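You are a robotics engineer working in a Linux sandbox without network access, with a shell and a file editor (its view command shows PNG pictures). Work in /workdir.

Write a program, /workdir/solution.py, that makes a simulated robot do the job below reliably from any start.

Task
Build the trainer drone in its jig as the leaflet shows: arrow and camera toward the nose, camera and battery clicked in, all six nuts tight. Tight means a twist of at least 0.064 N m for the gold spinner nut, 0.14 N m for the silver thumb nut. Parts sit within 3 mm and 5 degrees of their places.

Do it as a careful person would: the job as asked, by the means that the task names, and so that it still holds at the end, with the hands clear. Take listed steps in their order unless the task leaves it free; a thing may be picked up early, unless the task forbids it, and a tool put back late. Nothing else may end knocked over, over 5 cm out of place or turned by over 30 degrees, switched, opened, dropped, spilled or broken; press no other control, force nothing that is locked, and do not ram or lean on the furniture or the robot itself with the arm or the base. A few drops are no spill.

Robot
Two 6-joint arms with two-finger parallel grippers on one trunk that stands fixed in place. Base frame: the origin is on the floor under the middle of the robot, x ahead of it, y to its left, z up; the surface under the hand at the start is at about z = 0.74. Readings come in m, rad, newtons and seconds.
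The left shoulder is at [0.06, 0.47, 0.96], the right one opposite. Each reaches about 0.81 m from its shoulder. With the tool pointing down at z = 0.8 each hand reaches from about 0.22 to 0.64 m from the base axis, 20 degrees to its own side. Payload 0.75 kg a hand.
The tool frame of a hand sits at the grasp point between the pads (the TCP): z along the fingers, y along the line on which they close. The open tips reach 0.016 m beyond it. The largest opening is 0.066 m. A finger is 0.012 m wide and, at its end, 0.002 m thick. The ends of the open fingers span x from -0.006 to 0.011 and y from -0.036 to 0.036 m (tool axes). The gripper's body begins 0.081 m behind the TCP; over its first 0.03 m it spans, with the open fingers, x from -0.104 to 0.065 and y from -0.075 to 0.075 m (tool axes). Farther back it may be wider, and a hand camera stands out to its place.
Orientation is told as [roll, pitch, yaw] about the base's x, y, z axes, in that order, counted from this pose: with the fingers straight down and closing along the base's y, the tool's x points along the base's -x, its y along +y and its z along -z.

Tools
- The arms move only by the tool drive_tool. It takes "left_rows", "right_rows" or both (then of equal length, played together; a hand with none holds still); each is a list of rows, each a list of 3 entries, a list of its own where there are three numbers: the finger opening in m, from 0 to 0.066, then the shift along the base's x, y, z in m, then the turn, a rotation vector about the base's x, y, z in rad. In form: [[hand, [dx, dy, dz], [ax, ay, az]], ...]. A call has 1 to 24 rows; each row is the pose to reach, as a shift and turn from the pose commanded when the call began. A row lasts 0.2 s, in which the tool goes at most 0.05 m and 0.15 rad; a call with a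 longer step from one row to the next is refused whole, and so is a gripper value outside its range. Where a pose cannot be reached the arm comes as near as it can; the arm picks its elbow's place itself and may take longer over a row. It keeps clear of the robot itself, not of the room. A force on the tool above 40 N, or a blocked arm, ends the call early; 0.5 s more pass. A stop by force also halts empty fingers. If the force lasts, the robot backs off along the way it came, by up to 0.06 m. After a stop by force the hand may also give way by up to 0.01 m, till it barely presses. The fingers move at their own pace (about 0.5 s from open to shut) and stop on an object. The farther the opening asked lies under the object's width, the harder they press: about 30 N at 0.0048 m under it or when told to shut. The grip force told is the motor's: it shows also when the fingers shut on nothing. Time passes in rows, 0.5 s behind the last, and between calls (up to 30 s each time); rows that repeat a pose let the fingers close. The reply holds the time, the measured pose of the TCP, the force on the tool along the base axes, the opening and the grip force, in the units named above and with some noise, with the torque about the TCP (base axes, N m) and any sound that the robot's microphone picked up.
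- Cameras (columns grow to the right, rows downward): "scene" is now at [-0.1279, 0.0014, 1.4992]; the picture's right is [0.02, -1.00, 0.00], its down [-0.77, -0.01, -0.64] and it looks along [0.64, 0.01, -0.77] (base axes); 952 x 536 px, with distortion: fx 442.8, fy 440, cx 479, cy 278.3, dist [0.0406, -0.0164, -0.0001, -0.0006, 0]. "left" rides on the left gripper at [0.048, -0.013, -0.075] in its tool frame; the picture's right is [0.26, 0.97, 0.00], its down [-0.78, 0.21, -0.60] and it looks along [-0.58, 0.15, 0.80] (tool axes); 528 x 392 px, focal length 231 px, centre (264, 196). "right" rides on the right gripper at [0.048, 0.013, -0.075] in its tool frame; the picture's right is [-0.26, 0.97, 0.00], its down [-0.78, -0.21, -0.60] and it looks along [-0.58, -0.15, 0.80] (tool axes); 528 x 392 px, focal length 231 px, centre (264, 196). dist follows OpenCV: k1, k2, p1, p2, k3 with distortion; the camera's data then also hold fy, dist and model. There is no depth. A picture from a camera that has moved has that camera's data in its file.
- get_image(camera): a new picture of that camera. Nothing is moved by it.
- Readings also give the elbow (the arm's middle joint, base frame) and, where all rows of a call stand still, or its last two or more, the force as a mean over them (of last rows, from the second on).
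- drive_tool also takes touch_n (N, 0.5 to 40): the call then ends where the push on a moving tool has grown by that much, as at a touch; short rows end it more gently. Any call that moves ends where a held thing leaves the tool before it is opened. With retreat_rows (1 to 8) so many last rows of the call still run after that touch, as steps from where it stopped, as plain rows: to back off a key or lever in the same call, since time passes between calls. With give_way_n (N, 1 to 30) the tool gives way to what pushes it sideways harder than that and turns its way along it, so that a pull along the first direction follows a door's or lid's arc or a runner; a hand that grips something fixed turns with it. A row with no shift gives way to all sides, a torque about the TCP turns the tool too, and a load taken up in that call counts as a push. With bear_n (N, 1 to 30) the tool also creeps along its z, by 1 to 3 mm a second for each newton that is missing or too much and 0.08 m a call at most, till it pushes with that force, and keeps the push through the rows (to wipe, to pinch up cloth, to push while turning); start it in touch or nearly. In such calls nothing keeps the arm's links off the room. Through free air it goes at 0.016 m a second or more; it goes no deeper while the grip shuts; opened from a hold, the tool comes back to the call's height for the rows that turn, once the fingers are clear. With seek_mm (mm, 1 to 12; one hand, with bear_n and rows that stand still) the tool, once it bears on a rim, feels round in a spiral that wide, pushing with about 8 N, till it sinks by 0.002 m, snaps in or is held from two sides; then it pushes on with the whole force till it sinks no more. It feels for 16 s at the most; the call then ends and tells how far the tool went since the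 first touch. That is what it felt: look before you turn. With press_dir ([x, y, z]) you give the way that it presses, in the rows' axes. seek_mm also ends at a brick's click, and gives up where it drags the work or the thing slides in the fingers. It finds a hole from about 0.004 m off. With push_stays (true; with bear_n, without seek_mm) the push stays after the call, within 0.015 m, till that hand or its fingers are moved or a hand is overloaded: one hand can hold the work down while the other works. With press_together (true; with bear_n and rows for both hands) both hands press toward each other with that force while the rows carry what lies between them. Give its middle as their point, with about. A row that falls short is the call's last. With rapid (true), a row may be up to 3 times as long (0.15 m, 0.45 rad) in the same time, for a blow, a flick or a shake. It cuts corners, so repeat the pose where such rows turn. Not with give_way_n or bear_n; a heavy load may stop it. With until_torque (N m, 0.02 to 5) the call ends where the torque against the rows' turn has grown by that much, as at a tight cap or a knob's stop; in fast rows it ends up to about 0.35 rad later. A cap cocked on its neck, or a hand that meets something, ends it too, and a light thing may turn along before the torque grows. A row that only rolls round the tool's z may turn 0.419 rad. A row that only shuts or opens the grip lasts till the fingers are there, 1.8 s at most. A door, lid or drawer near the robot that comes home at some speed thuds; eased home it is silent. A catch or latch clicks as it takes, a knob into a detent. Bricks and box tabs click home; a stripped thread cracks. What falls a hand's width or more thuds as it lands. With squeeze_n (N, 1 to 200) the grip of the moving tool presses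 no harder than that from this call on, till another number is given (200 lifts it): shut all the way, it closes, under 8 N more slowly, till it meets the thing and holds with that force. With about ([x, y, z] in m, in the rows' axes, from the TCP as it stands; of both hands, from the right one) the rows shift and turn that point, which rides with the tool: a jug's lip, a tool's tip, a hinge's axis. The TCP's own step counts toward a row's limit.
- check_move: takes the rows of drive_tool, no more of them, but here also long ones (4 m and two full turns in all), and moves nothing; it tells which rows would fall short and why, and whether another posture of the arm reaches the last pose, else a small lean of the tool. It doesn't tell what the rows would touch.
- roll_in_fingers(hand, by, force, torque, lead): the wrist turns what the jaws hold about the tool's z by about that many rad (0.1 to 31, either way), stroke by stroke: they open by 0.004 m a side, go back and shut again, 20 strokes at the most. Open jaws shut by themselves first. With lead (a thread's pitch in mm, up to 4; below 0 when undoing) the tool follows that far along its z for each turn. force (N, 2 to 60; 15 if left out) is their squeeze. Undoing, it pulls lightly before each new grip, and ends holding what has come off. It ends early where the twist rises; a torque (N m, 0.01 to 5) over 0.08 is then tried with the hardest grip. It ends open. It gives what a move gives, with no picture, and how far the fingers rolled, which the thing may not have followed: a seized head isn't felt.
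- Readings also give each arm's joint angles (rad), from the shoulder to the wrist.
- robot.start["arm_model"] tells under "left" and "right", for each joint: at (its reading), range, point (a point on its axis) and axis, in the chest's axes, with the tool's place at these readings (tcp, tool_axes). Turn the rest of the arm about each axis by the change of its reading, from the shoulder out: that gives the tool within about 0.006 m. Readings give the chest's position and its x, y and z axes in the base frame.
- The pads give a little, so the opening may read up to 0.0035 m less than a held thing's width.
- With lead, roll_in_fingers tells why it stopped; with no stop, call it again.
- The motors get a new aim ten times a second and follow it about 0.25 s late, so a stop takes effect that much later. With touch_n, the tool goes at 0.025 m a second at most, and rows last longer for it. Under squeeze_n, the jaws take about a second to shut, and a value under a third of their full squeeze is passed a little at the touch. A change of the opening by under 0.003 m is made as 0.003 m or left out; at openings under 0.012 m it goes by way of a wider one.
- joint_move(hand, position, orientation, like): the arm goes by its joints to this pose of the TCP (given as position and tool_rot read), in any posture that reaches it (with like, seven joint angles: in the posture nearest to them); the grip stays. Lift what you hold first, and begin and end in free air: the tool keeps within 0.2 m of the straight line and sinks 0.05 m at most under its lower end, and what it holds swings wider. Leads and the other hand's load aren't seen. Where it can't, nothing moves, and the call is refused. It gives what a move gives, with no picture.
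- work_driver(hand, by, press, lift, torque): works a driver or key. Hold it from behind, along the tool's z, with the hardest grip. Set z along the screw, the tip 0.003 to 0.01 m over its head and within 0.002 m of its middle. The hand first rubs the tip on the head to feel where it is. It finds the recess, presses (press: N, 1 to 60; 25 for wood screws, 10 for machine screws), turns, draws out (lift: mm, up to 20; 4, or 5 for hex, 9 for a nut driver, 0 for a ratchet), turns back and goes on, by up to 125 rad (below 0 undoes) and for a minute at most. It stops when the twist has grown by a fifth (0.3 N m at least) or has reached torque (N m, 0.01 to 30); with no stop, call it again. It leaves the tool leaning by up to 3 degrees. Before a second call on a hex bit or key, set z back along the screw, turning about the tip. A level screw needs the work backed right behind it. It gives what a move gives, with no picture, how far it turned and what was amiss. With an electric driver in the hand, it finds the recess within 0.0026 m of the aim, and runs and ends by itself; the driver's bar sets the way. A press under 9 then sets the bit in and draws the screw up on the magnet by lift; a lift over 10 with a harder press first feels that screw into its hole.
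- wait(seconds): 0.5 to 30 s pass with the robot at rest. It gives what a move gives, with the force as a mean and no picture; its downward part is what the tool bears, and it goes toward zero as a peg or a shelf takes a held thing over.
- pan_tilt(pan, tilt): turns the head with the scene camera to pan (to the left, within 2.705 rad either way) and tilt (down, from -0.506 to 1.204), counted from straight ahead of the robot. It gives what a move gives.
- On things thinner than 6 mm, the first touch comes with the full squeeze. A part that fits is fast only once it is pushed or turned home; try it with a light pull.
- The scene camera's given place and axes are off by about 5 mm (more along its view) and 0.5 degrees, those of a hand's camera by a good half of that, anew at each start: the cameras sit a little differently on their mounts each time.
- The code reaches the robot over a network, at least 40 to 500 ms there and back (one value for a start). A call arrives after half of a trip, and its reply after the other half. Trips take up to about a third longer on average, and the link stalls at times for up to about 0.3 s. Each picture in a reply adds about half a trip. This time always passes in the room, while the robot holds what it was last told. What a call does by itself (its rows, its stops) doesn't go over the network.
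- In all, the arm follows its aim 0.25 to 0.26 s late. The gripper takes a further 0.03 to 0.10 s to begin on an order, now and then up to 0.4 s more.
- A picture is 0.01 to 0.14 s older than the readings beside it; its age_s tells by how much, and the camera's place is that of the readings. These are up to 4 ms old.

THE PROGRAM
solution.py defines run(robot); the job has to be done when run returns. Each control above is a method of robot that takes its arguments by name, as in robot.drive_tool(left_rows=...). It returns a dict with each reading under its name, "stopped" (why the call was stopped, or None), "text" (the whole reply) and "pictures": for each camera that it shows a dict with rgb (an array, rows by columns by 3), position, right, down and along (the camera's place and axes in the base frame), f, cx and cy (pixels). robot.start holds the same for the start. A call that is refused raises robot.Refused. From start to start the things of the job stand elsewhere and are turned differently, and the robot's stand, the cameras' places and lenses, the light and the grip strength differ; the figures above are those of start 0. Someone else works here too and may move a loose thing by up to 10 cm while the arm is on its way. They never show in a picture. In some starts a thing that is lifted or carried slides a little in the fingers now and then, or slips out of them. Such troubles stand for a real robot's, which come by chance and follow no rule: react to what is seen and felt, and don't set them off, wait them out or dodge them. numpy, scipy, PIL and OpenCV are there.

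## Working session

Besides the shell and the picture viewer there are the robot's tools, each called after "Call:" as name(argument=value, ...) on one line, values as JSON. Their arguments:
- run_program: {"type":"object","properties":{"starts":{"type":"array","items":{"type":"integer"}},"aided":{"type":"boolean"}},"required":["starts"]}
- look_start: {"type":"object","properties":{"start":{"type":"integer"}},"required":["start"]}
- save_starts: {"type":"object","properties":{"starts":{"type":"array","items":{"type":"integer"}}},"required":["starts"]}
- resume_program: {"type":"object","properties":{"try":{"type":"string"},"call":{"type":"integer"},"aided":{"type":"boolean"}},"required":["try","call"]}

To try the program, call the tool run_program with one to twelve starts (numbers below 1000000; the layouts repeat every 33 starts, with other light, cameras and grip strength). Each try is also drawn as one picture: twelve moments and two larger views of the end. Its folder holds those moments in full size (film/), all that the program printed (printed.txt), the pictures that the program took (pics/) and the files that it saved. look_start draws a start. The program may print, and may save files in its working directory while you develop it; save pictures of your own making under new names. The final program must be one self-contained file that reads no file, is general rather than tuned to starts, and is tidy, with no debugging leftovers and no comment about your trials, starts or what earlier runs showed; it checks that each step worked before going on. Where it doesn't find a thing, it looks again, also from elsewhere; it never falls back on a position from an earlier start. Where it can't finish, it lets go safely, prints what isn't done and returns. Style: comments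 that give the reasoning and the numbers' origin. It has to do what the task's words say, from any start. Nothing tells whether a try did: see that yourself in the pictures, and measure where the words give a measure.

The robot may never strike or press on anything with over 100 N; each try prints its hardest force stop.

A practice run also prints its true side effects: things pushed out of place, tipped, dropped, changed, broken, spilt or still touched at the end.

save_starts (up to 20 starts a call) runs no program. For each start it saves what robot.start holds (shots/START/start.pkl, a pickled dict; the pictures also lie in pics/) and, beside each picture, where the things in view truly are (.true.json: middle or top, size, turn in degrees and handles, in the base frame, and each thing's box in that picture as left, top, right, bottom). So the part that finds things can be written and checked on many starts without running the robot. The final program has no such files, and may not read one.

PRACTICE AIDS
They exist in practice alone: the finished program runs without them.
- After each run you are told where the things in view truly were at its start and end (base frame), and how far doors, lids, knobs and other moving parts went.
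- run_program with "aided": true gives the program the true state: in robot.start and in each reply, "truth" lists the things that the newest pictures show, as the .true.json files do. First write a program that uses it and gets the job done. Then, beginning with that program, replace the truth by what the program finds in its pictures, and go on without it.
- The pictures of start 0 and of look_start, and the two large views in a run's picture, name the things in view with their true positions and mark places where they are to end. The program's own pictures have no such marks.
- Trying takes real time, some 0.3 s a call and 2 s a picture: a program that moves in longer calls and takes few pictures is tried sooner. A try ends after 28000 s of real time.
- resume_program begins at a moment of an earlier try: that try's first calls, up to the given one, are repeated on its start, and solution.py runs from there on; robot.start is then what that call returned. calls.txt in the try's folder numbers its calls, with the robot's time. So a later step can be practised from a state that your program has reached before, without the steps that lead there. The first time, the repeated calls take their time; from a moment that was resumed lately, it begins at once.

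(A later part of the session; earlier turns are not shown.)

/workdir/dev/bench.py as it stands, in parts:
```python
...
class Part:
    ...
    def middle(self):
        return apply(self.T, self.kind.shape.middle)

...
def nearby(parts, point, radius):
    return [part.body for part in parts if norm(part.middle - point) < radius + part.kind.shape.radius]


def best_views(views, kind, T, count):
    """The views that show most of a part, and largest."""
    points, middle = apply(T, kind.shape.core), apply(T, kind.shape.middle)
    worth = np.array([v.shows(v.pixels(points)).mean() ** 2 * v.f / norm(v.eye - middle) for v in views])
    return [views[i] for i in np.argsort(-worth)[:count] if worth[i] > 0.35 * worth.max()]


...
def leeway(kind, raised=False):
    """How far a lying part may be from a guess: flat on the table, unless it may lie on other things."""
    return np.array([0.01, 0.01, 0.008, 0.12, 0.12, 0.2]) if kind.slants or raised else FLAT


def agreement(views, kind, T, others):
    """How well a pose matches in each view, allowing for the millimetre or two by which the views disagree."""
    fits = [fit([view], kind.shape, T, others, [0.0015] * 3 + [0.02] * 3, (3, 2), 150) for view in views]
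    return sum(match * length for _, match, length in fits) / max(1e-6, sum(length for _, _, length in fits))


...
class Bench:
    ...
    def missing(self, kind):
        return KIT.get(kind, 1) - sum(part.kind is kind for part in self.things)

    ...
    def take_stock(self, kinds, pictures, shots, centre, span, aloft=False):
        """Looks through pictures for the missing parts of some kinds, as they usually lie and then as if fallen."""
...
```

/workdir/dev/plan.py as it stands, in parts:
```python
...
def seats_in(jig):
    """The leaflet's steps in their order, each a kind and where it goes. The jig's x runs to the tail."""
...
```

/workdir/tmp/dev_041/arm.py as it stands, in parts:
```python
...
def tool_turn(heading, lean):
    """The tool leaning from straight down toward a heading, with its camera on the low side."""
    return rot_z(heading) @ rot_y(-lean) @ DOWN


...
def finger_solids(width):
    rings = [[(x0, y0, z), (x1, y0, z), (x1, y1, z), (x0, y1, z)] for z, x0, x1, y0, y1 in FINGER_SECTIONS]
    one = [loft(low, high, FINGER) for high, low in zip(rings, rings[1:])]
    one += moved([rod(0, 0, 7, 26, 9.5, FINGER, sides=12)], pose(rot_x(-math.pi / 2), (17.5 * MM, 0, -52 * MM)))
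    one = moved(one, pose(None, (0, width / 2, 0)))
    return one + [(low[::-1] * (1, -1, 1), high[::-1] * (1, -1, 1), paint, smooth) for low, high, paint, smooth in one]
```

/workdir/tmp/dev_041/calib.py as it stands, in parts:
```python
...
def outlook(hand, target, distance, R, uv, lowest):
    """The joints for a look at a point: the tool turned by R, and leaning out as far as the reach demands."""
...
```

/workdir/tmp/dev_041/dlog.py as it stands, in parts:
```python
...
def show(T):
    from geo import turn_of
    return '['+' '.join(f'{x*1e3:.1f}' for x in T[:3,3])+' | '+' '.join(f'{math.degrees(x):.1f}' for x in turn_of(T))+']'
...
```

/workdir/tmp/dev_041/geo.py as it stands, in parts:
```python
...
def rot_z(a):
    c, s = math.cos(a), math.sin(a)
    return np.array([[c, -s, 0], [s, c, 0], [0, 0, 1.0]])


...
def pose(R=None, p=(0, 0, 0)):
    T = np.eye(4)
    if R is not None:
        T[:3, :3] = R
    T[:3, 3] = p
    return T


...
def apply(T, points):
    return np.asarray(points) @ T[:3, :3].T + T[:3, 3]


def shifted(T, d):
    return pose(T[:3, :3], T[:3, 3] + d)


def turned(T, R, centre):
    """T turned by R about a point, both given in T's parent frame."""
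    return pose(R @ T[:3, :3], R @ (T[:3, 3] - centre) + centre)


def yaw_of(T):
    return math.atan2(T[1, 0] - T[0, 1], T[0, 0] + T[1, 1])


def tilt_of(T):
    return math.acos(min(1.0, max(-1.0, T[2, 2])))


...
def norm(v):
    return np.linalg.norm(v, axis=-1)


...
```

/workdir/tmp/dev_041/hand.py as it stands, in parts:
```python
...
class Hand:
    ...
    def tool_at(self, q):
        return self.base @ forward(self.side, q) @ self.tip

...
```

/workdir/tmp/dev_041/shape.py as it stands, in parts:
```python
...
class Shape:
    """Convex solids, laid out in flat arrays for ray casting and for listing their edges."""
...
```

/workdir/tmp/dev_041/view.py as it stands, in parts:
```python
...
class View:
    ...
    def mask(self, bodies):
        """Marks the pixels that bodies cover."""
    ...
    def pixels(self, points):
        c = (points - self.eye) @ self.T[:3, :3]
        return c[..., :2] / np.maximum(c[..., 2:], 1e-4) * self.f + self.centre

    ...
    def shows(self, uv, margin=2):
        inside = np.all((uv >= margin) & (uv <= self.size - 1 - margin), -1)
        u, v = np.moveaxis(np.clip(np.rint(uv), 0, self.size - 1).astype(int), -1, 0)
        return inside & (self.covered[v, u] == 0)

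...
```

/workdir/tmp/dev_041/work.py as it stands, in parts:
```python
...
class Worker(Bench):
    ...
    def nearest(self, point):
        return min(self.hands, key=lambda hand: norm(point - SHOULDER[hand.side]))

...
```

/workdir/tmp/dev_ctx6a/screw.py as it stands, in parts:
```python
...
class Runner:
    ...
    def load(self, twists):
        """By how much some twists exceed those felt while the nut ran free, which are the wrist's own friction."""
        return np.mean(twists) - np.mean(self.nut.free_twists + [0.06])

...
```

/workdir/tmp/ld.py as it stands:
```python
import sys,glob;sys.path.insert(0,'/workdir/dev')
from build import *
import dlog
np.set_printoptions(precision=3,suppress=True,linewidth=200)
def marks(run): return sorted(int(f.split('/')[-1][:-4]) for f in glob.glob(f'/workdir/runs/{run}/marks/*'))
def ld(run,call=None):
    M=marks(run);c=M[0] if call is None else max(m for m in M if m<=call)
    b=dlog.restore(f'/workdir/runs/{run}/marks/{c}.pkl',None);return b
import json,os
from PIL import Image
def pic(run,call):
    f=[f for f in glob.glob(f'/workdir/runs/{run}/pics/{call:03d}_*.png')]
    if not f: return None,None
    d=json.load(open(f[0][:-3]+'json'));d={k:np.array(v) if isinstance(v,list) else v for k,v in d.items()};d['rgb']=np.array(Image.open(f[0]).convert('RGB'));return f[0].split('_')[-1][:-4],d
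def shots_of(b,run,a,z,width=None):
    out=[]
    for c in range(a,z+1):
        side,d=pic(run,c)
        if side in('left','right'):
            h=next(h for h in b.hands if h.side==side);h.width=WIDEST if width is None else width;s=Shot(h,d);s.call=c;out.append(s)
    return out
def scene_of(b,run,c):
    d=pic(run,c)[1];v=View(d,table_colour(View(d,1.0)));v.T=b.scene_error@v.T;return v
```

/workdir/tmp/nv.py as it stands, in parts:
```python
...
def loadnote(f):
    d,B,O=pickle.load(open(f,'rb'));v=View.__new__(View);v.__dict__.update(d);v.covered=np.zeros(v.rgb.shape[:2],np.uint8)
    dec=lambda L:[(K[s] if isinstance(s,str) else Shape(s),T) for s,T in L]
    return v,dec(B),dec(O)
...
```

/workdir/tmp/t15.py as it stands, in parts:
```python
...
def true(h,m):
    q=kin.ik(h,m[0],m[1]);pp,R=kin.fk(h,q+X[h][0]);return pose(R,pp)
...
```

View /workdir/tmp/m.png

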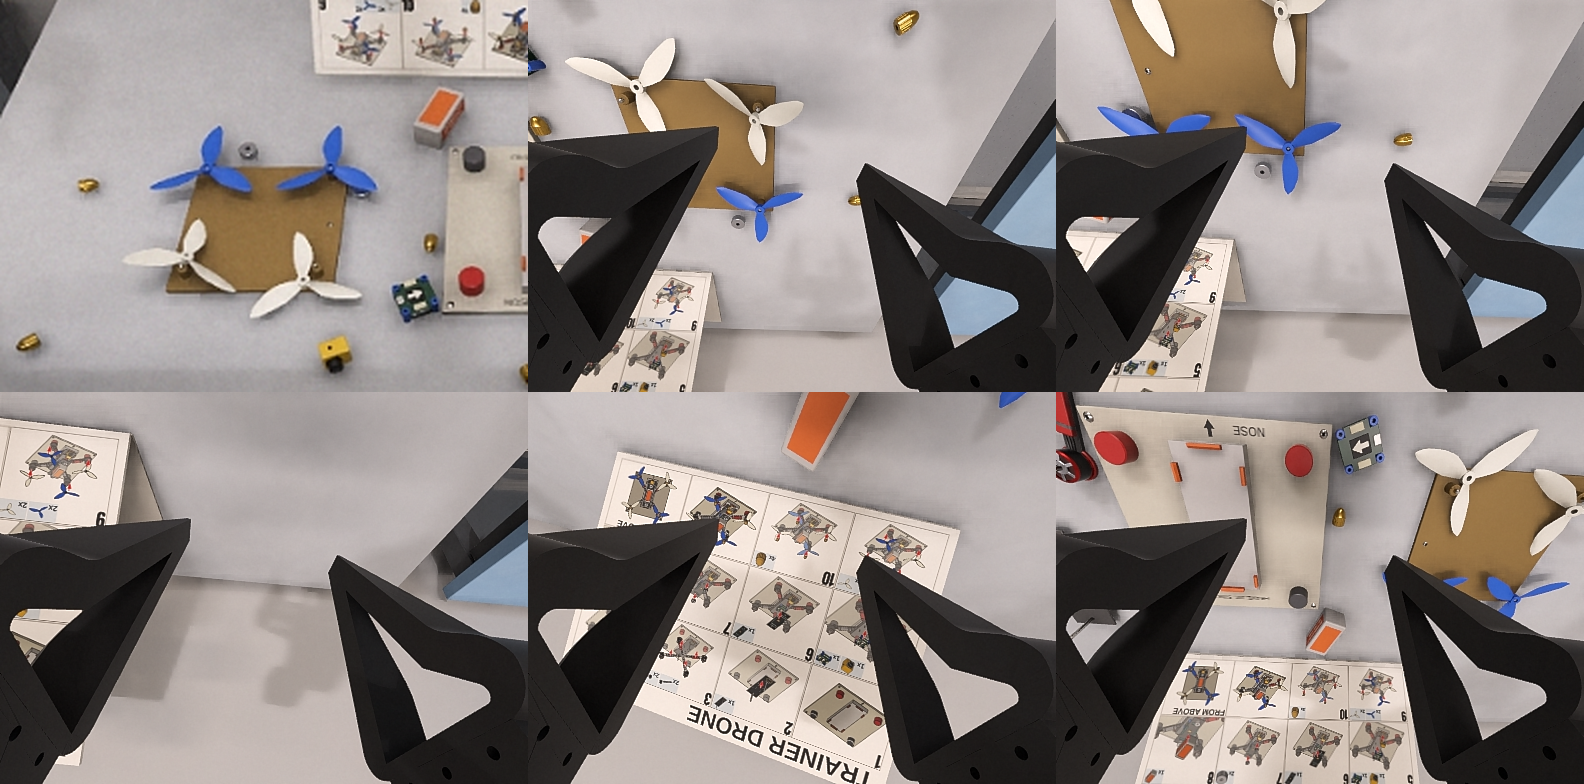

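```bash
cd /workdir/tmp; cat ../dev/find.py | sed -n 1,113p; cat > t64.py <<'EOF'
from ld import *
for c in (79,585):
    b=ld('041_start115',c)
    print([(p.kind.name,p.middle.round(3),round(p.match,2),round(math.degrees(tilt_of(p.T)))) for p in b.things if p.kind in PROPS+(RACK,PEG_BOARD,THUMB_NUT)])
EOF
python t64.py; grep "white" ../runs/041_start115/truth.txt | tr ';' '\n' | grep white | sort | uniq -c | sort -rn | head -4
```

```text
from arm import *
#--
BINS = 8


class Pattern:
    """The edges of a resting part as seen from above, round the spot that its key paint marks."""

    def __init__(self, kind, R):
        T = kind.resting(R)
        above = View({'rgb': np.zeros((800, 800, 3), np.uint8), 'f': 3000.0, 'cx': 400.5, 'cy': 400.5}, 1, pose(DOWN, (0, 0, 2.5)))
        o = Outline(above, kind.shape, T, [], 400)
        vivid = np.where(o.paints == UNKNOWN, -1, SCATTER[o.paints] + 0.2 * abs(LIGHT[o.paints] - 1))
        paints = np.where(vivid[0] > vivid[1], *o.paints)
        # Edges are drawn by their weight, and every paint gets a share however little of it there is.
        share = np.cumsum(o.weight * (o.weight > 0.5) * (paints != UNKNOWN) / np.sqrt(np.bincount(paints)[paints]))
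        k = np.searchsorted(share, (np.arange(64) + 0.5) / 64 * share[-1])
        points, keyed = apply(T, o.points[k]), paints[k] == kind.key
        # Of several patches of the key paint, the one nearest its first edge is taken.
        first = points[np.argmax(keyed)]
        self.anchor = points[keyed & (norm(points - first) < 0.045)].mean(0)
        self.spot = points[keyed & (norm(points - first) < 0.045)] - self.anchor
        self.points, self.paints = points - self.anchor, paints[k]
        self.along = unit((kind.shape.b - kind.shape.a)[o.edge[k]]) @ R.T
        self.T, self.radius = shifted(T, -self.anchor), norm(self.points[:, :2]).max()
        upright = R[2, 2] > 0.9
        self.period = 2 * math.pi / (kind.fold or 1e6) if upright else 2 * math.pi


PATTERNS = {}


class Finder:
    """Tries a part at all places and turns in one view, with edges and paints smeared so that a near miss scores."""

    def __init__(self, view):
        self.view, self.cache, self.explained = view, {}, np.zeros_like(view.covered)
        image = cv2.GaussianBlur(view.image, (0, 0), 0.7)
        gx, gy = (cv2.Sobel(image, -1, *d, scale=0.125) for d in ((1, 0), (0, 1)))
        xx, xy, yy = (gx * gx).sum(2), (gx * gy).sum(2), (gy * gy).sum(2)
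        strength = (xx + yy) / (0.15 + image.mean(2)) ** 2
        strength = strength / (strength + 0.05 ** 2) * (view.covered == 0)
        angle = np.arctan2(2 * xy, xx - yy)
        self.edges = np.stack([strength * np.maximum(0, np.cos(angle - 2 * math.pi * k / BINS)) ** 2
                               for k in range(BINS)]).astype(np.float32)

    def smeared(self, paint, reach):
        if (paint, reach) not in self.cache:
            disc = cv2.getStructuringElement(cv2.MORPH_ELLIPSE, (2 * reach + 1,) * 2)
            if paint is None:
                layers = np.stack([cv2.blur(cv2.dilate(e, disc), (3, 3)) for e in self.edges])
            else:
                layers = cv2.dilate(likeness(self.view.image, paint).astype(np.float32) * (self.view.covered == 0), disc)
            self.cache[paint, reach] = layers.astype(np.float16)
        return self.cache[paint, reach]

    def lookup(self, points):
        uv = self.view.pixels(points)
        u, v = np.moveaxis(np.clip(np.rint(uv), 0, self.view.size - 1).astype(int), -1, 0)
        return u, v, self.view.shows(uv, 0)

    def score(self, pattern, places, turns, reach):
        """The score of each place (rows) at each turn (columns); edges out of sight count for a little."""
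        points = np.einsum('tij,pj->tpi', turns, pattern.points)
        u, v, shown = self.lookup(places[:, None, None] + points)
        middle = places.mean(0) + points
        d = self.view.pixels(middle + MM * np.einsum('tij,pj->tpi', turns, pattern.along)) - self.view.pixels(middle)
        bins = np.rint(np.arctan2(d[..., 0], -d[..., 1]) * BINS / math.pi).astype(int) % BINS
        value = self.smeared(None, reach)[bins, v, u].astype(np.float32)
        for paint in np.unique(pattern.paints):
            k = pattern.paints == paint
            value[..., k] *= 0.15 + 0.85 * self.smeared(paint, reach)[v[..., k], u[..., k]].astype(np.float32)
        return np.where(shown, value, 0.25).mean(2)

    def guesses(self, kind, R, centre, span, count, lift=0.0, apart=0.5):
        """The likeliest distinct poses of a kind that rests as R, with its key paint within span of a centre.

        Poses in one place count as distinct when they are turned apart by so many rad.
        """
        name = kind, R.round(3).tobytes()
        if name not in PATTERNS:
            PATTERNS[name] = Pattern(kind, R)
        pattern = PATTERNS[name]
        pixel = norm(self.view.eye - (*centre, TABLE)) / self.view.f
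        step = max(1.5 * pixel, 0.035 * pattern.radius, 1.5 * MM)
        reach = int(np.clip(round(step / pixel), 1, 5))
        x, y = (np.arange(c - s, c + s, step) for c, s in zip(centre, np.broadcast_to(span, 2)))
        places = np.stack([*np.meshgrid(x, y), np.full((len(y), len(x)), pattern.anchor[2] + lift)], -1).reshape(-1, 3)
        u, v, shown = self.lookup(places)
        places = places[shown & (self.explained[v, u] == 0)]
        # Only the places that have edges of the key paint round them are worth turning the part on.
        a, r = np.arange(12) * math.pi / 6, np.resize(np.quantile(norm(pattern.spot[:, :2]), (0.3, 0.7)), 12)
        u, v, _ = self.lookup(places[:, None] + np.column_stack([r * np.cos(a), r * np.sin(a), 0 * a]))
        edge = self.smeared(None, reach).max(0)
        promise = (self.smeared(kind.key, reach + 1)[v, u].astype(np.float32) * edge[v, u]).mean(1)
        yaws = np.arange(0, pattern.period, 1.6 * step / pattern.radius)
        turns = np.array([rot_z(yaw) for yaw in yaws])
        order = np.argsort(-promise)[:30000 // len(yaws)]
        places = places[order[promise[order] > 0.12]]
        if not len(places):
            return []
        # Edge directions are worked out once for each patch of the table.
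        patch = np.unique(np.rint(places[:, :2] / 0.06), axis=0, return_inverse=True)[1].ravel()
        scores = np.zeros((len(places), len(yaws)))
        for k in range(patch.max() + 1):
            scores[patch == k] = self.score(pattern, places[patch == k], turns, reach)
        found = []
        while len(found) < count and scores.max() > 0.3:
            i, j = np.unravel_index(scores.argmax(), scores.shape)
            found.append((scores[i, j], pose(turns[j], places[i]) @ pattern.T))
            scores[np.ix_(norm(places - places[i]) < max(0.012, 0.3 * pattern.radius),
                          abs(wrap(yaws - yaws[j], pattern.period)) < apart)] = 0
        return found
[('rack', array([ 0.516, -0.361,  0.745]), np.float64(0.62), 3), ('peg board', array([0.459, 0.26 , 0.752]), np.float64(0.64), 1), ('blue propeller', array([0.524, 0.191, 0.763]), np.float64(0.82), 1), ('blue propeller', array([0.524, 0.327, 0.764]), np.float64(0.81), 1), ('thumb nut', array([0.564, 0.293, 0.747]), np.float64(0.82), 0), ('thumb nut', array([ 0.569, -0.249,  0.746]), np.float64(0.65), 91)]
[('rack', array([ 0.516, -0.361,  0.745]), np.float64(0.62), 3), ('peg board', array([0.459, 0.26 , 0.752]), np.float64(0.64), 1), ('blue propeller', array([0.524, 0.191, 0.763]), np.float64(0.82), 1), ('blue propeller', array([0.524, 0.327, 0.764]), np.float64(0.81), 1), ('thumb nut', array([0.564, 0.293, 0.747]), np.float64(0.82), 0), ('white propeller', array([0.404, 0.325, 0.761]), np.float64(0.83), 30)]
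   1523  white propeller [0.414, 0.325, 0.757] z[0.717, 0.797] y3.0 t30
   1523  white propeller [0.393, 0.207, 0.75] z[0.746, 0.753] y11.0 t0
```

```bash
cd /workdir/tmp; cat > t65.py <<'EOF'
from ld import *
import bench
run='041_start115';b=ld(run,79);shots=shots_of(b,run,54,78);print([s.call for s in shots])
T0=pose(None,(.393,.207,.746))
for lift in (0,.006,.012):
  r=max((fit(best_views(shots,WHITE_PROP,T0,3),WHITE_PROP.shape,shifted(T0,lift*UP)@pose(rot_z(y)),[],leeway(WHITE_PROP),(10,6,3),100) for y in np.arange(0,2.1,.15)),key=lambda x:x[1])
  print(dlog.show(r[0]),r[1:],agreement(best_views(shots,WHITE_PROP,T0,3),WHITE_PROP,r[0],[]),[s.call for s in best_views(shots,WHITE_PROP,T0,3)])
lf=bench.look_for
def spy(kind,views,turns,near,*a):
    p=lf(kind,views,turns,near,*a);print('   ',near[:3,3],'->',p.middle,round(p.match,2),round(p.foot*1e3,1),round(math.degrees(tilt_of(p.T))));return p
bench.look_for=spy
for s in [scene_of(b,run,79)]+shots:
    print(getattr(s,'call','scene'));b.take_stock([WHITE_PROP],[s],shots,(0.52, 0), (0.32, 0.72))
EOF
python t65.py 2>&1 | head -70
```

```text
[56, 58, 61, 63, 66, 68, 71, 73, 76]
[381.7 204.4 744.9 | -0.2 -0.8 11.3] (np.float64(0.7900811326712752), np.float64(1223.4267176929613)) 0.8331674215475425 [73, 58, 76]
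[392.6 201.7 744.9 | 3.4 -0.9 22.6] (np.float64(0.35005992630350263), np.float64(1064.446271426703)) 0.3530548958857379 [73, 58, 76]
[391.3 201.6 745.8 | -4.7 1.0 20.0] (np.float64(0.3249713267244237), np.float64(1082.6805483989608)) 0.34090558847664304 [73, 58, 76]
Traceback (most recent call last):
  File "/workdir/tmp/t65.py", line 12, in <module>
    for s in [scene_of(b,run,79)]+shots:
              ~~~~~~~~^^^^^^^^^^
  File "/workdir/tmp/ld.py", line 23, in scene_of
    d=pic(run,c)[1];v=View(d,table_colour(View(d,1.0)));v.T=b.scene_error@v.T;return v
                                          ~~~~^^^^^^^
  File "/workdir/dev/view.py", line 10, in __init__
    rgb = picture['rgb']
          ~~~~~~~^^^^^^^
TypeError: 'NoneType' object is not subscriptable
```

```bash
cd /workdir/tmp; sed -i 's/\[scene_of(b,run,79)\]+shots/shots/' t65.py; python t65.py 2>&1 | tail -n +5 | head -70
```

```text
56
    [0.719 0.159 0.737] -> [0.719 0.177 0.747] 0.39 -0.0 12
    [0.778 0.124 0.74 ] -> [0.756 0.125 0.763] 0.29 16.4 11
    [0.791 0.157 0.74 ] -> [0.789 0.16  0.746] 0.3 -5.4 11
    [0.805 0.111 0.741] -> [0.778 0.112 0.766] 0.3 18.8 8
    [0.822 0.13  0.738] -> [0.778 0.123 0.771] 0.4 24.4 7
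58
    [0.722 0.155 0.74 ] -> [0.735 0.183 0.746] 0.43 1.2 5
    [0.758 0.133 0.736] -> [0.761 0.128 0.743] 0.31 -7.3 12
    [0.777 0.156 0.738] -> [0.77  0.161 0.754] 0.35 10.4 3
    [0.779 0.132 0.739] -> [0.753 0.125 0.742] 0.36 -2.8 6
    [0.801 0.119 0.742] -> [0.772 0.12  0.768] 0.33 17.4 13
61
    [0.725 0.176 0.738] -> [0.728 0.176 0.736] 0.45 -19.1 14
    [0.782 0.144 0.74 ] -> [0.753 0.125 0.742] 0.37 -2.8 6
    [0.76  0.162 0.745] -> [0.753 0.123 0.744] 0.35 -2.8 7
    [0.821 0.132 0.741] -> [0.83  0.141 0.742] 0.34 -2.2 3
63
    [0.842 0.172 0.738] -> [0.821 0.192 0.763] 0.26 18.6 4
    [0.843 0.152 0.739] -> [0.817 0.143 0.749] 0.35 -8.3 21
    [0.824 0.18  0.737] -> [0.822 0.187 0.744] 0.37 -18.4 25
66
    [0.713 0.038 0.74 ] -> [0.729 0.061 0.74 ] 0.5 -5.0 5
    [0.703 0.057 0.742] -> [0.731 0.087 0.741] 0.51 -2.2 1
    [0.716 0.131 0.739] -> [0.719 0.131 0.74 ] 0.44 -14.3 15
    [0.708 0.159 0.739] -> [0.708 0.172 0.75 ] 0.41 1.1 13
68
    [0.833 0.036 0.737] -> [0.844 0.024 0.737] 0.34 -12.7 10
    [0.815 0.032 0.744] -> [0.813 0.036 0.745] 0.29 1.4 4
    [0.708 0.153 0.736] -> [0.73  0.182 0.733] 0.41 -16.3 10
    [0.738 0.115 0.748] -> [0.729 0.085 0.743] 0.49 -0.6 2
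    [0.746 0.146 0.743] -> [0.736 0.108 0.744] 0.4 -2.2 7
71
    [0.761 0.03  0.739] -> [0.73  0.044 0.771] 0.46 26.7 6
    [0.734 0.087 0.734] -> [0.733 0.086 0.735] 0.52 -10.6 8
    [ 0.744 -0.004  0.745] -> [0.723 0.007 0.766] 0.5 3.8 22
    [0.737 0.067 0.736] -> [0.741 0.066 0.733] 0.53 -10.8 4
    [ 0.738 -0.051  0.739] -> [ 0.72  -0.03   0.747] 0.5 -1.0 9
73
    [ 0.778 -0.005  0.74 ] -> [ 0.73  -0.015  0.763] 0.45 15.2 8
    [ 0.797 -0.035  0.739] -> [ 0.801 -0.03   0.74 ] 0.4 -3.6 3
    [ 0.774 -0.046  0.741] -> [ 0.765 -0.003  0.75 ] 0.47 5.7 4
    [ 0.83  -0.058  0.738] -> [ 0.83 -0.05  0.74] 0.46 -6.8 7
    [0.783 0.064 0.742] -> [0.751 0.053 0.746] 0.4 -2.9 14
76
    [0.728 0.172 0.739] -> [0.729 0.172 0.74 ] 0.44 -8.5 9
    [0.722 0.067 0.742] -> [0.737 0.068 0.736] 0.54 -8.5 6
    [0.791 0.003 0.742] -> [0.762 0.01  0.765] 0.41 15.5 11
    [ 0.839 -0.048  0.742] -> [ 0.83  -0.015  0.771] 0.38 23.4 8
    [0.805 0.207 0.74 ] -> [0.81  0.196 0.74 ] 0.28 -5.3 6
```

```bash
cd /workdir/tmp; cat > t66.py <<'EOF'
from ld import *
for d in sorted(glob.glob('/workdir/runs/04[01]*')):
    try: b=ld(d.split('/')[-1])
    except Exception as e: continue
    print(d[-3:],b.jig[:2,3].round(3),[(p.kind.name,p.T[:3,3].round(3),round(float(p.match),2),round(math.degrees(yaw_of(p.T)))) for p in b.fixtures if p.kind is LEAFLET],[p.kind.name for p in b.fixtures[1:]],[k.name for k in KIT if b.missing(k)])
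EOF
python t66.py
```

```text
101 [ 0.505 -0.098] [('leaflet', array([ 0.736, -0.076,  0.74 ]), 0.84, 3)] ['leaflet', 'rack', 'peg board'] []
102 [0.508 0.007] [('leaflet', array([ 0.771, -0.05 ,  0.741]), 0.83, -2)] ['leaflet', 'rack', 'peg board'] ['autopilot board', 'thumb nut']
103 [ 0.503 -0.05 ] [('leaflet', array([0.702, 0.068, 0.742]), 0.83, -11)] ['leaflet', 'rack', 'peg board'] []
104 [0.453 0.001] [('leaflet', array([0.71 , 0.03 , 0.742]), 0.84, 1)] ['leaflet', 'rack', 'peg board'] []
105 [ 0.554 -0.004] [('leaflet', array([0.762, 0.079, 0.739]), 0.84, 12)] ['leaflet', 'rack', 'peg board'] []
106 [ 0.503 -0.15 ] [] ['rack', 'peg board'] []
107 [0.513 0.003] [('leaflet', array([0.758, 0.025, 0.744]), 0.82, 4)] ['leaflet', 'rack', 'peg board'] []
108 [0.45  0.001] [] ['rack', 'peg board'] []
109 [0.499 0.005] [('leaflet', array([0.732, 0.036, 0.741]), 0.84, -2)] ['leaflet', 'rack', 'peg board'] ['bottom plate']
110 [ 0.55 -0.05] [('leaflet', array([ 1.044, -0.091,  0.749]), 0.62, -180)] ['leaflet', 'rack', 'peg board'] ['battery', 'spinner nut']
111 [ 0.503 -0.102] [('leaflet', array([ 1.05 , -0.103,  0.745]), 0.71, -175)] ['leaflet', 'peg board', 'rack'] []
112 [ 0.507 -0.048] [('leaflet', array([ 0.754, -0.059,  0.741]), 0.84, 3)] ['leaflet', 'rack', 'peg board'] []
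113 [ 0.555 -0.049] [('leaflet', array([0.81 , 0.064, 0.741]), 0.84, 1)] ['leaflet', 'rack', 'peg board'] []
114 [0.506 0.052] [('leaflet', array([0.748, 0.016, 0.743]), 0.84, -4)] ['leaflet', 'rack', 'peg board'] []
115 [ 0.458 -0.051] [('leaflet', array([ 1.022, -0.006,  0.747]), 0.66, 177)] ['leaflet', 'rack', 'peg board'] ['white propeller']
116 [0.497 0.05 ] [] ['peg board'] ['white propeller', 'grey motor arm']
117 [0.502 0.051] [('leaflet', array([0.936, 0.035, 0.738]), 0.56, 166)] ['leaflet', 'peg board', 'rack'] ['battery']
118 [ 0.508 -0.105] [] ['peg board', 'rack'] ['autopilot board']
119 [ 0.508 -0.108] [('leaflet', array([ 0.745, -0.183,  0.748]), 0.81, -1)] ['leaflet', 'rack', 'peg board'] []
120 [0.46  0.001] [] ['peg board', 'rack'] ['red motor arm', 'camera']
```

```bash
cd /workdir/tmp; cat > t67.py <<'EOF'
from ld import *
import time
for d in sorted(glob.glob('/workdir/runs/04[01]*')):
    run=d.split('/')[-1]
    try: b=ld(run)
    except Exception as e: continue
    c=int(sorted(glob.glob(d+'/pics/00*_scene.png'))[-1].split('/')[-1][:3]) if len(glob.glob(d+'/pics/00*_scene.png'))>1 else 10
    v=scene_of(b,run,c);t=time.process_time()
    sd=[0.03, 0.03, 0.003, 0.01, 0.03, 0.1]
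    F=sorted((fit([v],LEAFLET.shape,pose(rot_z(a),(x,y,TABLE)),[],sd,(16,),60) for x in np.arange(.68,.87,.045) for y in np.arange(-.3,.31,.06) for a in(-.15,.15)),key=lambda f:-f[1])[:6]
    T,m,l=max((fit([v],LEAFLET.shape,f[0],[],sd,(12,6,3,2)) for f in F),key=lambda f:f[1])
    print(d[-3:],c,dlog.show(T),round(m,2),round(time.process_time()-t,1))
EOF
python t67.py
```

```text
101 10 [735.6 -75.7 740.5 | -0.5 1.0 3.1] 0.84 0.5
102 10 [771.2 -49.7 740.9 | -0.1 0.7 -2.4] 0.83 0.4
103 10 [702.2 68.3 742.3 | 0.6 1.3 -11.4] 0.83 0.5
104 10 [709.8 30.1 742.1 | 0.1 0.5 1.4] 0.84 0.5
105 10 [762.0 79.1 739.1 | -0.4 0.4 11.9] 0.84 0.5
106 10 [678.4 -106.1 741.2 | -0.4 0.7 1.5] 0.82 0.5
107 10 [757.9 25.7 744.0 | -0.2 1.3 3.8] 0.82 0.5
108 10 [692.8 29.1 743.9 | -0.1 0.9 2.4] 0.81 0.5
109 10 [732.3 35.6 741.2 | 0.5 0.4 -2.3] 0.84 0.5
110 10 [718.6 -53.1 739.0 | -0.5 0.7 0.7] 0.84 0.5
111 10 [715.6 -132.8 740.9 | -0.5 1.4 3.6] 0.85 0.5
112 10 [753.5 -59.4 741.3 | -0.5 1.4 3.1] 0.84 0.5
113 10 [809.9 63.6 741.5 | 0.0 0.9 1.4] 0.84 0.5
114 10 [747.7 15.9 742.8 | 0.1 1.0 -4.4] 0.84 0.5
115 10 [697.3 21.9 740.2 | -0.3 1.3 -1.7] 0.85 0.5
116 10 [718.1 -1.9 742.4 | -0.1 0.5 0.6] 0.81 0.5
117 10 [727.7 55.3 743.3 | -0.3 1.5 3.4] 0.84 0.5
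118 10 [709.9 -70.3 740.8 | -0.3 0.3 -0.7] 0.84 0.5
119 10 [745.2 -183.4 748.4 | 0.4 1.8 -1.4] 0.81 0.6
120 10 [706.7 -105.2 741.2 | -0.4 1.2 5.6] 0.84 0.5
```

```bash
cd /workdir/tmp; sed -n '/^def tool_turn/,/^def calibrate/p' ../dev/calib.py | head -60; cat > t68.py <<'EOF'
from ld import *
import json
run='041_start115';b=ld(run,79);shots=shots_of(b,run,31,78)
shots=[s for s in shots if s.call>=54] if 0 else shots
print([(s.call,s.hand.side[0],s.eye.round(2)) for s in shots])
P=[]
for s in range(33):
    d=json.load(open(glob.glob(f'/workdir/shots/{s}/pics/*scene*true.json')[0]));d=d if isinstance(d,list) else d.get('things') or d
    P+=[t['centre'] for t in d]
P=np.array(P);print(P.min(0),P.max(0))
EOF
python t68.py; ls ../runs/041_start115/pics | grep png | sort -n | sed -n 1,45p | tr '\n' ' '
```

```text
[(33, 'r', array([ 0.32, -0.17,  1.  ])), (36, 'r', array([ 0.31, -0.11,  0.97])), (38, 'r', array([0.36, 0.01, 0.99])), (41, 'r', array([ 0.38, -0.11,  0.94])), (43, 'r', array([ 0.38, -0.2 ,  0.96])), (46, 'r', array([ 0.51, -0.16,  0.99])), (49, 'r', array([ 0.31, -0.3 ,  0.91])), (56, 'l', array([0.23, 0.36, 1.01])), (58, 'l', array([0.32, 0.36, 1.01])), (61, 'l', array([0.41, 0.36, 1.01])), (63, 'l', array([0.5 , 0.35, 1.01])), (66, 'l', array([0.55, 0.36, 1.  ])), (68, 'l', array([0.59, 0.37, 0.98])), (71, 'l', array([0.52, 0.12, 0.96])), (73, 'l', array([0.34, 0.05, 1.01])), (76, 'l', array([0.24, 0.05, 1.01]))]
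[ 0.246 -0.653  0.743] [0.781 0.561 0.777]
000_left.png 000_right.png 000_scene.png 010_scene.png 013_left.png 015_left.png 018_left.png 020_left.png 023_left.png 026_left.png 029_left.png 033_right.png 036_right.png 038_right.png 041_right.png 043_right.png 046_right.png 049_right.png 056_left.png 058_left.png 061_left.png 063_left.png 066_left.png 068_left.png 071_left.png 073_left.png 076_left.png 080_right.png 082_right.png 084_right.png 087_right.png 089_right.png 091_right.png 094_right.png 096_right.png 098_right.png 101_scene.png 108_right.png 110_right.png 112_right.png 115_right.png 120_right.png 123_right.png 125_right.png 128_right.png 
```

```bash
cd /workdir/tmp; grep -n "def outlook" -A14 ../dev/*.py | cut -d- -f3- | head -20; grep -n "def tool_turn" -A4 ../dev/*.py | cut -d- -f3-;  grep -n "def bearing" -A3 ../dev/*.py | cut -d- -f3-; grep -n "def park" -A4 ../dev/*.py | cut -d- -f3-; cat > t69.py <<'EOF'
from ld import *
import json
run='041_start115';b=ld(run,79)
xs,ys=np.arange(.24,.79,.03),np.arange(.6,-.67,-.03)
G=np.stack([*np.meshgrid(ys,xs)[::-1],np.full((len(xs),len(ys)),TABLE+.01)],-1)
ring=np.array([(a*.025,c*.025,0) for a,c in((0,0),(1,0),(-1,0),(0,1),(0,-1))])
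def cover(s): return s.shows(s.pixels(G[:,:,None]+ring)).all(-1)&(norm(G-s.eye)<.40)
reach=np.min([norm(G[...,:2]-s[:2]) for s in SHOULDER.values()],0)<.73
def draw(shots):
    n=sum(cover(s)*1 for s in shots)
    for i in range(len(xs))[::-1]: print(f'{xs[i]:.2f}',''.join(str(min(9,k)) if r else ' ' for k,r in zip(n[i],reach[i])))
if __name__=='__main__': draw(shots_of(b,run,54,100))
EOF
python t69.py
```

```text
../dev/calib.py:74:def outlook(hand, target, distance, R, uv, lowest):
    """The joints for a look at a point: the tool turned by R, and leaning out as far as the reach demands."""
    out = bearing(hand, target)
    for lean in np.arange(0, 1.2, 0.05):
        T = hand.viewpoint(target, distance, rot(lean * np.array([math.sin(out), -math.cos(out), 0])) @ R, uv)
        q = hand.joints_for(T)
        if reachable(q) and q[2] > 0.8 and T[2, 3] > lowest:
            return q
    return None


# Looks at the jig that turn every joint: heading, lean and roll (rad), distance (m), and the fingers' opening.
JIG_LOOKS = [(0, 0.45, 0, 0.30, WIDEST), (-0.7, 0.45, 0.2, 0.26, WIDEST), (-1.4, 0.2, -0.3, 0.26, 0.03),
             (0, 0.75, 0, 0.24, WIDEST), (0, 0.3, 0, 0.20, 0.045), (0.7, 0.45, -0.2, 0.26, WIDEST),
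             (1.4, 0.2, 0.3, 0.26, 0.03), (0.3, 0.9, 0, 0.32, WIDEST)]
../dev/arm.py:41:def tool_turn(heading, lean):
    """The tool leaning from straight down toward a heading, with its camera on the low side."""
    return rot_z(heading) @ rot_y(-lean) @ DOWN


../dev/calib.py:70:def bearing(hand, point):
    return math.atan2(*(point[:2] - SHOULDER[hand.side][:2])[::-1])


../dev/calib.py:65:def park(hand):
    """The joints with the hand drawn in beside the bench, out of the scene camera's and the other hand's way."""
    return hand.joints_for(pose(tool_turn(0.3 * MIRROR[hand.side], 0), SHOULDER[hand.side] + (0.22, 0, 0.03)))



../dev/x1.py:4:def park_q(h): return inverse(h.side,pose(tool_turn(0.3*MIRROR[h.side],0),SHOULDER[h.side]+[0.22,0.0,0.03]))
def run(robot):
    hands=[Hand(robot,s) for s in('left','right')];D=dict(shots=[])
    rec=lambda h,p,tag:D['shots'].append((h.side,p,h.width,tag))
    def look(h,tag):
0.78  11112333                       33322111   
0.75 2211123334433               334433321111210
0.72 122212334343222           22234343331122210
0.69 11222344444321123       2211233444433222110
0.66 2111123333323233322   223332323333321111200
0.63 12221133333212232233 3322322123444331122210
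0.60 1222234433221001112222211100122334433222110
0.57 2111123333312111212222211111113333321111210
0.54 2221113343221111222344222111122443331122210
0.51 1222234443321001133443322100122334433222110
0.48 2111123333433111223343322211324333321111200
0.45 2221113334332221222343222122233433331122210
0.42 1222223323221122222343223221122223322222110
0.39 2211112222433223233343333322224222211111200
0.36 2222112223233332223343332323332222221122210
0.33 1222222212111111111221111121111212222222110
0.30 1111111111222233222222222332222111111111100
0.27 1111111111122223222222222322221111111111100
0.24 0111110000000000000000000000000000011111000
```

```bash
cd /workdir/tmp; cat > t70.py <<'EOF'
from t69 import *
base={h.side:next(s for s in shots_of(b,run,54,100) if s.hand is h) for h in b.hands}
def virt(h,q):
    s=copy.copy(base[h.side]);s.T=h.tool_at(q)@h.mount;return s
def sweep(P,head=0.2,d=.27):
    out=[]
    for h in b.hands:
        s=MIRROR[h.side]
        for x,y in P:
            q=outlook(h,np.array([x,-s*y,TABLE]),d,tool_turn(head*s,0),(264,70),TABLE+.14)
            if q is not None: out.append(virt(h,q))
            else: print('none',x,y)
    return out
P=[(x,y) for y,X in((.5,(.25,.36,.47,.58,.69)),(.28,(.69,.58,.47,.36,.25)),(.08,(.25,.36,.47,.58,.69))) for x in X]
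draw(sweep(P))
P=[(x,y) for y,X in((.48,(.24,.35,.46,.57,.68)),(.16,(.68,.57,.46,.35,.24))) for x in X]
draw(sweep(P))
EOF
python t70.py
```

```text
0.78  23333213                       31133332   
0.75 1233333123334               333321233332111
0.72 233444423455443           34455443444443211
0.69 22455433455443465       5644444544344543211
0.66 1344443244444223333   333342444442244443212
0.63 12333321133433133343 3333323333321233332111
0.60 2234443335554445555565555644455434444433211
0.57 1245553345554344555545555653445543345543211
0.54 0233332133334212222322222222433331234332111
0.51 1244442125554423554334554424455421344443111
0.48 2235443335644445556545555644445544344443211
0.45 1345553334455333333545433343454433355543211
0.42 1233332133333222222222222222333331233332111
0.39 1233333224443324444333444423344422233332111
0.36 1134432224533222444323444323335422233432111
0.33 1222332123333212111101112211333331133232112
0.30 1122221122232211112201111212222221122221111
0.27 1122222223332223333222333322233322222221111
0.24 1112222222322222332222233222223222222211111
0.78  22222322                       22322222   
0.75 1122222211112               211112222222111
0.72 113333322222233           33322112333331111
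0.69 12333343322223333       3333232232433332111
0.66 1233333343213333322   223333311343333333112
0.63 11222222111122222210 0222222211112222222111
0.60 1233333322223333343222343333322222333332111
0.57 1233334442222333323323333333232234433332111
0.54 1232222222213332211000112233311222222233122
0.51 1122223211122222220000232222211112322221111
0.48 1233334332222333333323333333232233433332211
0.45 1233334443222333322223223333222244433332111
0.42 1122222211112222211000112222201112222222011
0.39 1122223212222222221111122222321112322221111
0.36 1122222322221222222222222222122222322221111
0.33 1122222332112222211000112222211233222222112
0.30 1111111111111111100000001111111111111111111
0.27 1111112222222111112222211111222221211111111
0.24 1111111222221111112222211111122222111111111
```

```bash
cd /workdir; grep -n "" runs/041_start110/out.txt | sed -n '/move clamp/,+32p' | cut -c1-170 | head -60; grep clamp runs/041_start110/truth.txt | tail -1 | tr ';' '\n' | grep clamp; ls runs/041_start110/notes | sed -n '/clamp/p' | head -30 | tr '\n' ' '
```

```text
176: 268 move clamp plate right 2.67 True [550.3 -49.6 771.2 | -0.1 -0.0 -0.1] hold [-52.   0.  18.] lean 30.34
177: 271 refit [-0.4 -0.8 -0.2 | -0.1 -0.1 -0.2] 0.79 602.34 0.79 0.78
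178: 273 refit [-0.1 -1.1 -0.4 | -0.1 0.0 -0.1] 0.73 1298.38 0.76 0.78
179: 273   settle [0.15  0.959 1.105]
180: 274   settle [ 0.895 -0.395  0.745]
181: 274 grasp miss [1.0 0.5 -0.2 | 0.4 0.5 -0.0]
182: 275 closed 10.40 of 11.40 [1.3 1.9 0.0 | -0.1 0.5 0.3]
183: 277 in hand [0.9 0.1 -0.0 | -0.2 -0.1 1.3] 0.77 10.40
184: 277    slid [0.8 0.1 0.0 | -0.2 -0.0 1.3] 0.77
185: 277    slid [0.9 0.1 -0.0 | -0.2 -0.1 1.3] 0.77
186: 277 MARK held clock 676 cpu 90 wall 623 step 5
187: 279 in hand [0.9 0.3 -0.3 | -0.4 0.0 -0.3] 0.25 10.30
188: 279    slid [0.9 0.5 -0.1 | -1.1 0.2 -1.1] 0.26
189: 279    slid [0.7 0.3 -7.1 | 2.4 -16.2 4.6] 0.36
190: 279 frame [0.7 -0.1 -0.4 | -0.2 0.1 -0.1] 0.57 1678.63
191: 279 host [-0.2 0.1 0.0 | -0.0 0.0 -0.0] 0.27 37.02
192: 281 in hand [0.3 0.1 -0.8 | -0.1 -0.3 0.1] 0.37 10.30
193: 281 frame [1.0 -0.4 -0.4 | -0.1 0.0 -0.1] 0.62 2622.91
194: 281 host [0.9 -0.1 0.0 | 0.0 0.0 0.0] 0.40 243.27
195: 282 peck 0 [0. 0.] [ 0.7 -1.  37.3  0.7 -1.2 38. ]
196: 283 in hand [0.1 0.0 -0.2 | -0.0 0.0 0.4] 0.37 10.30
197: 283 frame [1.2 -0.9 -0.7 | -0.0 0.3 -0.1] 0.61 2630.13
198: 283 host [0.1 -0.2 0.0 | -0.0 0.0 0.0] 0.47 259.02
199: 283 seen [ 1.8 -0.3 36.7  1.8 -0.7 38.2]
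200: 283 MARK engaged clock 691 cpu 92 wall 632 step 5
201: 284 down [6.9 -0.3 8.0 | 0.7 -1.2 -0.2]
202: 291 PLACED clamp plate [0.2 0.3 0.0 | -0.0 -0.0 0.1] 0.15 free [-0.0 -1.7 25.0 | -3.7 -3.8 -2.0] 0.24
203: 291 TROUBLE the clamp plate is not where it should be 
204: 291 MARK trouble clock 711 cpu 92 wall 640 step 5
205: 379 search clamp plate 1 -> 1 []
206: 379 TROUBLE the clamp plate is nowhere to be seen 
207: 379 MARK trouble clock 928 cpu 250 wall 1009 step 5
208: 459 search clamp plate 1 -> 1 []
 clamp plate [0.562, -0.053, 0.812] z[0.767, 0.857] y85.0 t29
0268_0079_inspect-clamp-plate.pkl 0268_0080_inspect-clamp-plate.pkl 0271_0081_refit-clamp-plate.pkl 0273_0082_refit-clamp-plate.pkl 0277_0083_held-clamp-plate.pkl 0279_0084_held-clamp-plate.pkl 0281_0086_held-clamp-plate.pkl 0283_0088_held-clamp-plate.pkl 0291_0090_check-clamp-plate.pkl 0291_0091_check-clamp-plate.pkl 0299_0092_search-clamp-plate.pkl 0299_0093_search-clamp-plate.pkl 0299_0094_search-clamp-plate.pkl 
```

```bash
cd /workdir/tmp; cat > t71.py <<'EOF'
import glob,re,collections
R=collections.defaultdict(list)
for d in sorted(glob.glob('/workdir/runs/04[01]*')):
    kind=None;seq=[];L=open(d+'/out.txt').read().split('\n')
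    def flush():
        if len(seq)>1: R[kind].append((round(min(m for c,m in seq)/seq[0][1],2),min(m for c,m in seq),d[-3:],min(seq,key=lambda s:s[1])[0]))
    for l in L:
        m=re.match(r'\s*(\d+) move (.*?) (left|right)',l)
        if m: flush();seq=[];kind=m[2]
        m=re.match(r'\s*(\d+) in hand \[.*\] (\S+)',l)
        if m: seq.append([int(m[1]),float(m[2])])
        m=re.match(r'\s*(\d+)    slid \[.*\] (\S+)',l)
        if m: seq[-1][1]=max(seq[-1][1],float(m[2]))
    flush()
for k,v in R.items(): print(k,len(v),sorted(v)[:6])
EOF
python t71.py
```

```text
bottom plate 26 [(0.21, 0.13, '112', 104), (0.34, 0.23, '119', 106), (0.9, 0.57, '103', 101), (0.91, 0.67, '114', 101), (0.91, 0.69, '107', 119), (0.94, 0.66, '112', 126)]
grey motor arm 147 [(0.85, 0.64, '112', 213), (0.86, 0.57, '112', 184), (0.88, 0.67, '110', 185), (0.89, 0.63, '117', 172), (0.89, 0.64, '101', 170), (0.9, 0.45, '118', 156)]
red motor arm 43 [(0.85, 0.46, '117', 294), (0.89, 0.42, '114', 255), (0.89, 0.5, '105', 289), (0.9, 0.46, '120', 273), (0.91, 0.51, '103', 299), (0.91, 0.6, '109', 248)]
clamp plate 20 [(0.47, 0.36, '110', 279), (0.9, 0.62, '107', 353), (0.91, 0.68, '111', 281), (0.92, 0.66, '109', 309), (0.93, 0.65, '104', 260), (0.93, 0.65, '114', 285)]
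camera 48 [(0.8, 0.49, '105', 411), (0.83, 0.5, '106', 354), (0.83, 0.52, '118', 368), (0.84, 0.54, '109', 339), (0.85, 0.46, '118', 329), (0.87, 0.49, '102', 291)]
autopilot board 29 [(0.75, 0.41, '101', 406), (0.75, 0.43, '115', 424), (0.77, 0.4, '118', 503), (0.8, 0.44, '104', 362), (0.82, 0.49, '119', 365), (0.83, 0.38, '116', 475)]
battery plate 24 [(0.86, 0.6, '112', 524), (0.88, 0.61, '120', 419), (0.88, 0.63, '104', 391), (0.89, 0.66, '108', 512), (0.9, 0.6, '118', 533), (0.9, 0.63, '116', 526)]
thumb nut 39 [(0.82, 0.62, '105', 572), (0.82, 0.64, '120', 461), (0.84, 0.58, '102', 777), (0.84, 0.66, '118', 583), (0.86, 0.62, '119', 512), (0.86, 0.68, '108', 650)]
white propeller 39 [(0.71, 0.46, '109', 1253), (0.74, 0.46, '109', 1332), (0.82, 0.46, '116', 1035), (0.82, 0.6, '119', 950), (0.82, 0.61, '112', 1133), (0.86, 0.64, '111', 1088)]
battery 14 [(0.9, 0.56, '106', 703), (0.93, 0.57, '116', 961), (0.93, 0.64, '111', 939), (0.94, 0.58, '112', 952), (0.95, 0.58, '104', 790), (0.95, 0.6, '103', 908)]
blue propeller 33 [(0.92, 0.65, '119', 990), (0.93, 0.64, '118', 1216), (0.95, 0.71, '119', 1015), (0.95, 0.77, '111', 1014), (0.96, 0.71, '104', 968), (0.96, 0.72, '120', 955)]
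spinner nut 66 [(0.79, 0.42, '102', 1246), (0.81, 0.51, '106', 1507), (0.82, 0.51, '104', 1011), (0.84, 0.47, '104', 992), (0.84, 0.47, '104', 1092), (0.84, 0.51, '114', 1122)]
```

```bash
cd /workdir/tmp; cat > t72.py <<'EOF'
from ld import *
from nv import loadnote
for run,c in(('110',279),('112',104),('119',106)):
    F=sorted(glob.glob(f'/workdir/runs/041_start{run}/notes/*held*'));i=next(i for i,f in enumerate(F) if int(f.split('/')[-1][:4])==c)
    v,B,O=loadnote(F[i]);E=loadnote(F[i-1])[1][0][1];sh=B[0][0]
    tight = np.array([0.7 * MM, 0.3 * MM, 0.7 * MM, 0.005, 0.008, 0.015])
    for step,sd,reach in((.06,tight*(1,1,1,4,3,2),(6,3,2)),(.08,tight*(1,1,1,6,4,3),(9,5,3,2))):
        r=[(round(a,2),)+fit([v],sh,turned(E,rot(a*E[:3,2]),PAD),O,sd,reach,200,pivot=apply(inv(E),PAD))[:2] for a in np.arange(-.8,.81,step)]
        r.sort(key=lambda x:-x[2]);print(run,[(a,round(m,2),dlog.show(inv(E)@T)) for a,T,m in r[:3]])
EOF
python t72.py
```

```text
110 [(np.float64(-0.14), np.float64(0.7), '[-0.0 -6.9 0.7 | 0.1 -1.3 -7.7]'), (np.float64(-0.08), np.float64(0.69), '[-0.0 -6.9 0.7 | 0.1 -1.2 -7.7]'), (np.float64(-0.2), np.float64(0.58), '[0.1 -7.1 0.9 | 0.8 -1.6 -8.3]')]
110 [(np.float64(-0.16), np.float64(0.7), '[-0.0 -6.9 0.7 | 0.1 -1.3 -7.7]'), (np.float64(-0.08), np.float64(0.7), '[-0.0 -6.9 0.7 | 0.1 -1.3 -7.7]'), (np.float64(-0.24), np.float64(0.32), '[-0.4 -10.4 0.0 | 2.6 -1.5 -13.1]')]
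112 [(np.float64(-0.26), np.float64(0.64), '[1.6 14.4 -0.0 | 1.9 -0.1 -15.1]'), (np.float64(-0.32), np.float64(0.37), '[1.7 14.6 0.1 | -0.9 0.0 -15.8]'), (np.float64(-0.2), np.float64(0.27), '[1.4 12.3 -0.3 | 2.1 -0.4 -12.4]')]
112 [(np.float64(-0.32), np.float64(0.64), '[1.9 14.2 0.5 | 1.8 -0.3 -15.2]'), (np.float64(-0.24), np.float64(0.64), '[1.5 14.5 -0.2 | 1.9 -0.1 -15.1]'), (np.float64(0.4), np.float64(0.25), '[3.4 -19.1 0.2 | 4.7 1.3 24.3]')]
119 [(np.float64(-0.2), np.float64(0.56), '[0.8 13.2 0.6 | 5.0 -0.1 -12.3]'), (np.float64(-0.26), np.float64(0.53), '[0.6 13.3 1.3 | 0.4 0.5 -12.5]'), (np.float64(0.34), np.float64(0.32), '[3.0 -17.6 -0.1 | 0.8 -0.0 20.5]')]
119 [(np.float64(-0.24), np.float64(0.69), '[0.6 13.2 1.8 | 5.7 0.9 -12.5]'), (np.float64(-0.16), np.float64(0.32), '[0.6 11.0 0.2 | 2.7 -0.0 -9.6]'), (np.float64(0.4), np.float64(0.32), '[4.2 -18.8 -1.7 | 2.4 -0.8 23.8]')]
```

```bash
cd /workdir/tmp; cat > t73.py <<'EOF'
from ld import *
from nv import loadnote
import time
b=ld('041_start110',291);seat=seats_in(b.jig)[5][1];kind=CLAMP_PLATE
V=[loadnote(f)[0] for f in sorted(glob.glob('/workdir/runs/041_start110/notes/0299*search*'))]
fing=Shape(finger_solids(WIDEST));h=b.nearest(seat[:3,3])
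for v in V: v.covered=cv2.dilate(v.mask([(fing,v.T@inv(h.mount))]),np.ones((5,5),np.uint8))
others=nearby(b.things,seat[:3,3],.08);mid=apply(seat,kind.shape.middle)
for seed in range(4):
    t=time.process_time();rng=np.random.default_rng(seed)
    S=[shifted(turned(seat,rot(rng.normal(size=3)*(.3,.3,.3)),mid),rng.normal(size=3)*(.008,.008,.015)+.015*UP) for _ in range(300)]
    sd=[.02]*3+[.3]*3
    F=sorted((fit(V,kind.shape,T,others,sd,(16,8),50) for T in S),key=lambda f:-f[1])[:10]
    F=sorted((fit(V,kind.shape,f[0],others,sd,(8,5,3),150) for f in F),key=lambda f:-f[1])
    T=F[0][0];print([round(f[1],2) for f in F],apply(T,kind.shape.middle),math.degrees(tilt_of(T)),agreement(V,kind,T,others),time.process_time()-t)
EOF
python t73.py
```

```text
[np.float64(0.71), np.float64(0.71), np.float64(0.71), np.float64(0.71), np.float64(0.7), np.float64(0.7), np.float64(0.7), np.float64(0.7), np.float64(0.7), np.float64(0.7)] [ 0.5572 -0.0529  0.8129] 29.042387332172854 0.7527538044845263 6.440960708
[np.float64(0.71), np.float64(0.71), np.float64(0.71), np.float64(0.71), np.float64(0.71), np.float64(0.71), np.float64(0.71), np.float64(0.71), np.float64(0.7), np.float64(0.7)] [ 0.5572 -0.0529  0.8129] 29.037151042500533 0.7531972973976416 6.148431078000001
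[np.float64(0.71), np.float64(0.71), np.float64(0.71), np.float64(0.71), np.float64(0.7), np.float64(0.7), np.float64(0.7), np.float64(0.7), np.float64(0.7), np.float64(0.7)] [ 0.5572 -0.0529  0.8129] 29.025047253080594 0.7527878280432013 6.167382307999999
[np.float64(0.71), np.float64(0.71), np.float64(0.71), np.float64(0.71), np.float64(0.7), np.float64(0.7), np.float64(0.7), np.float64(0.7), np.float64(0.7), np.float64(0.7)] [ 0.5573 -0.0529  0.8129] 29.03803062573832 0.7527269659271981 6.269496179000001
```

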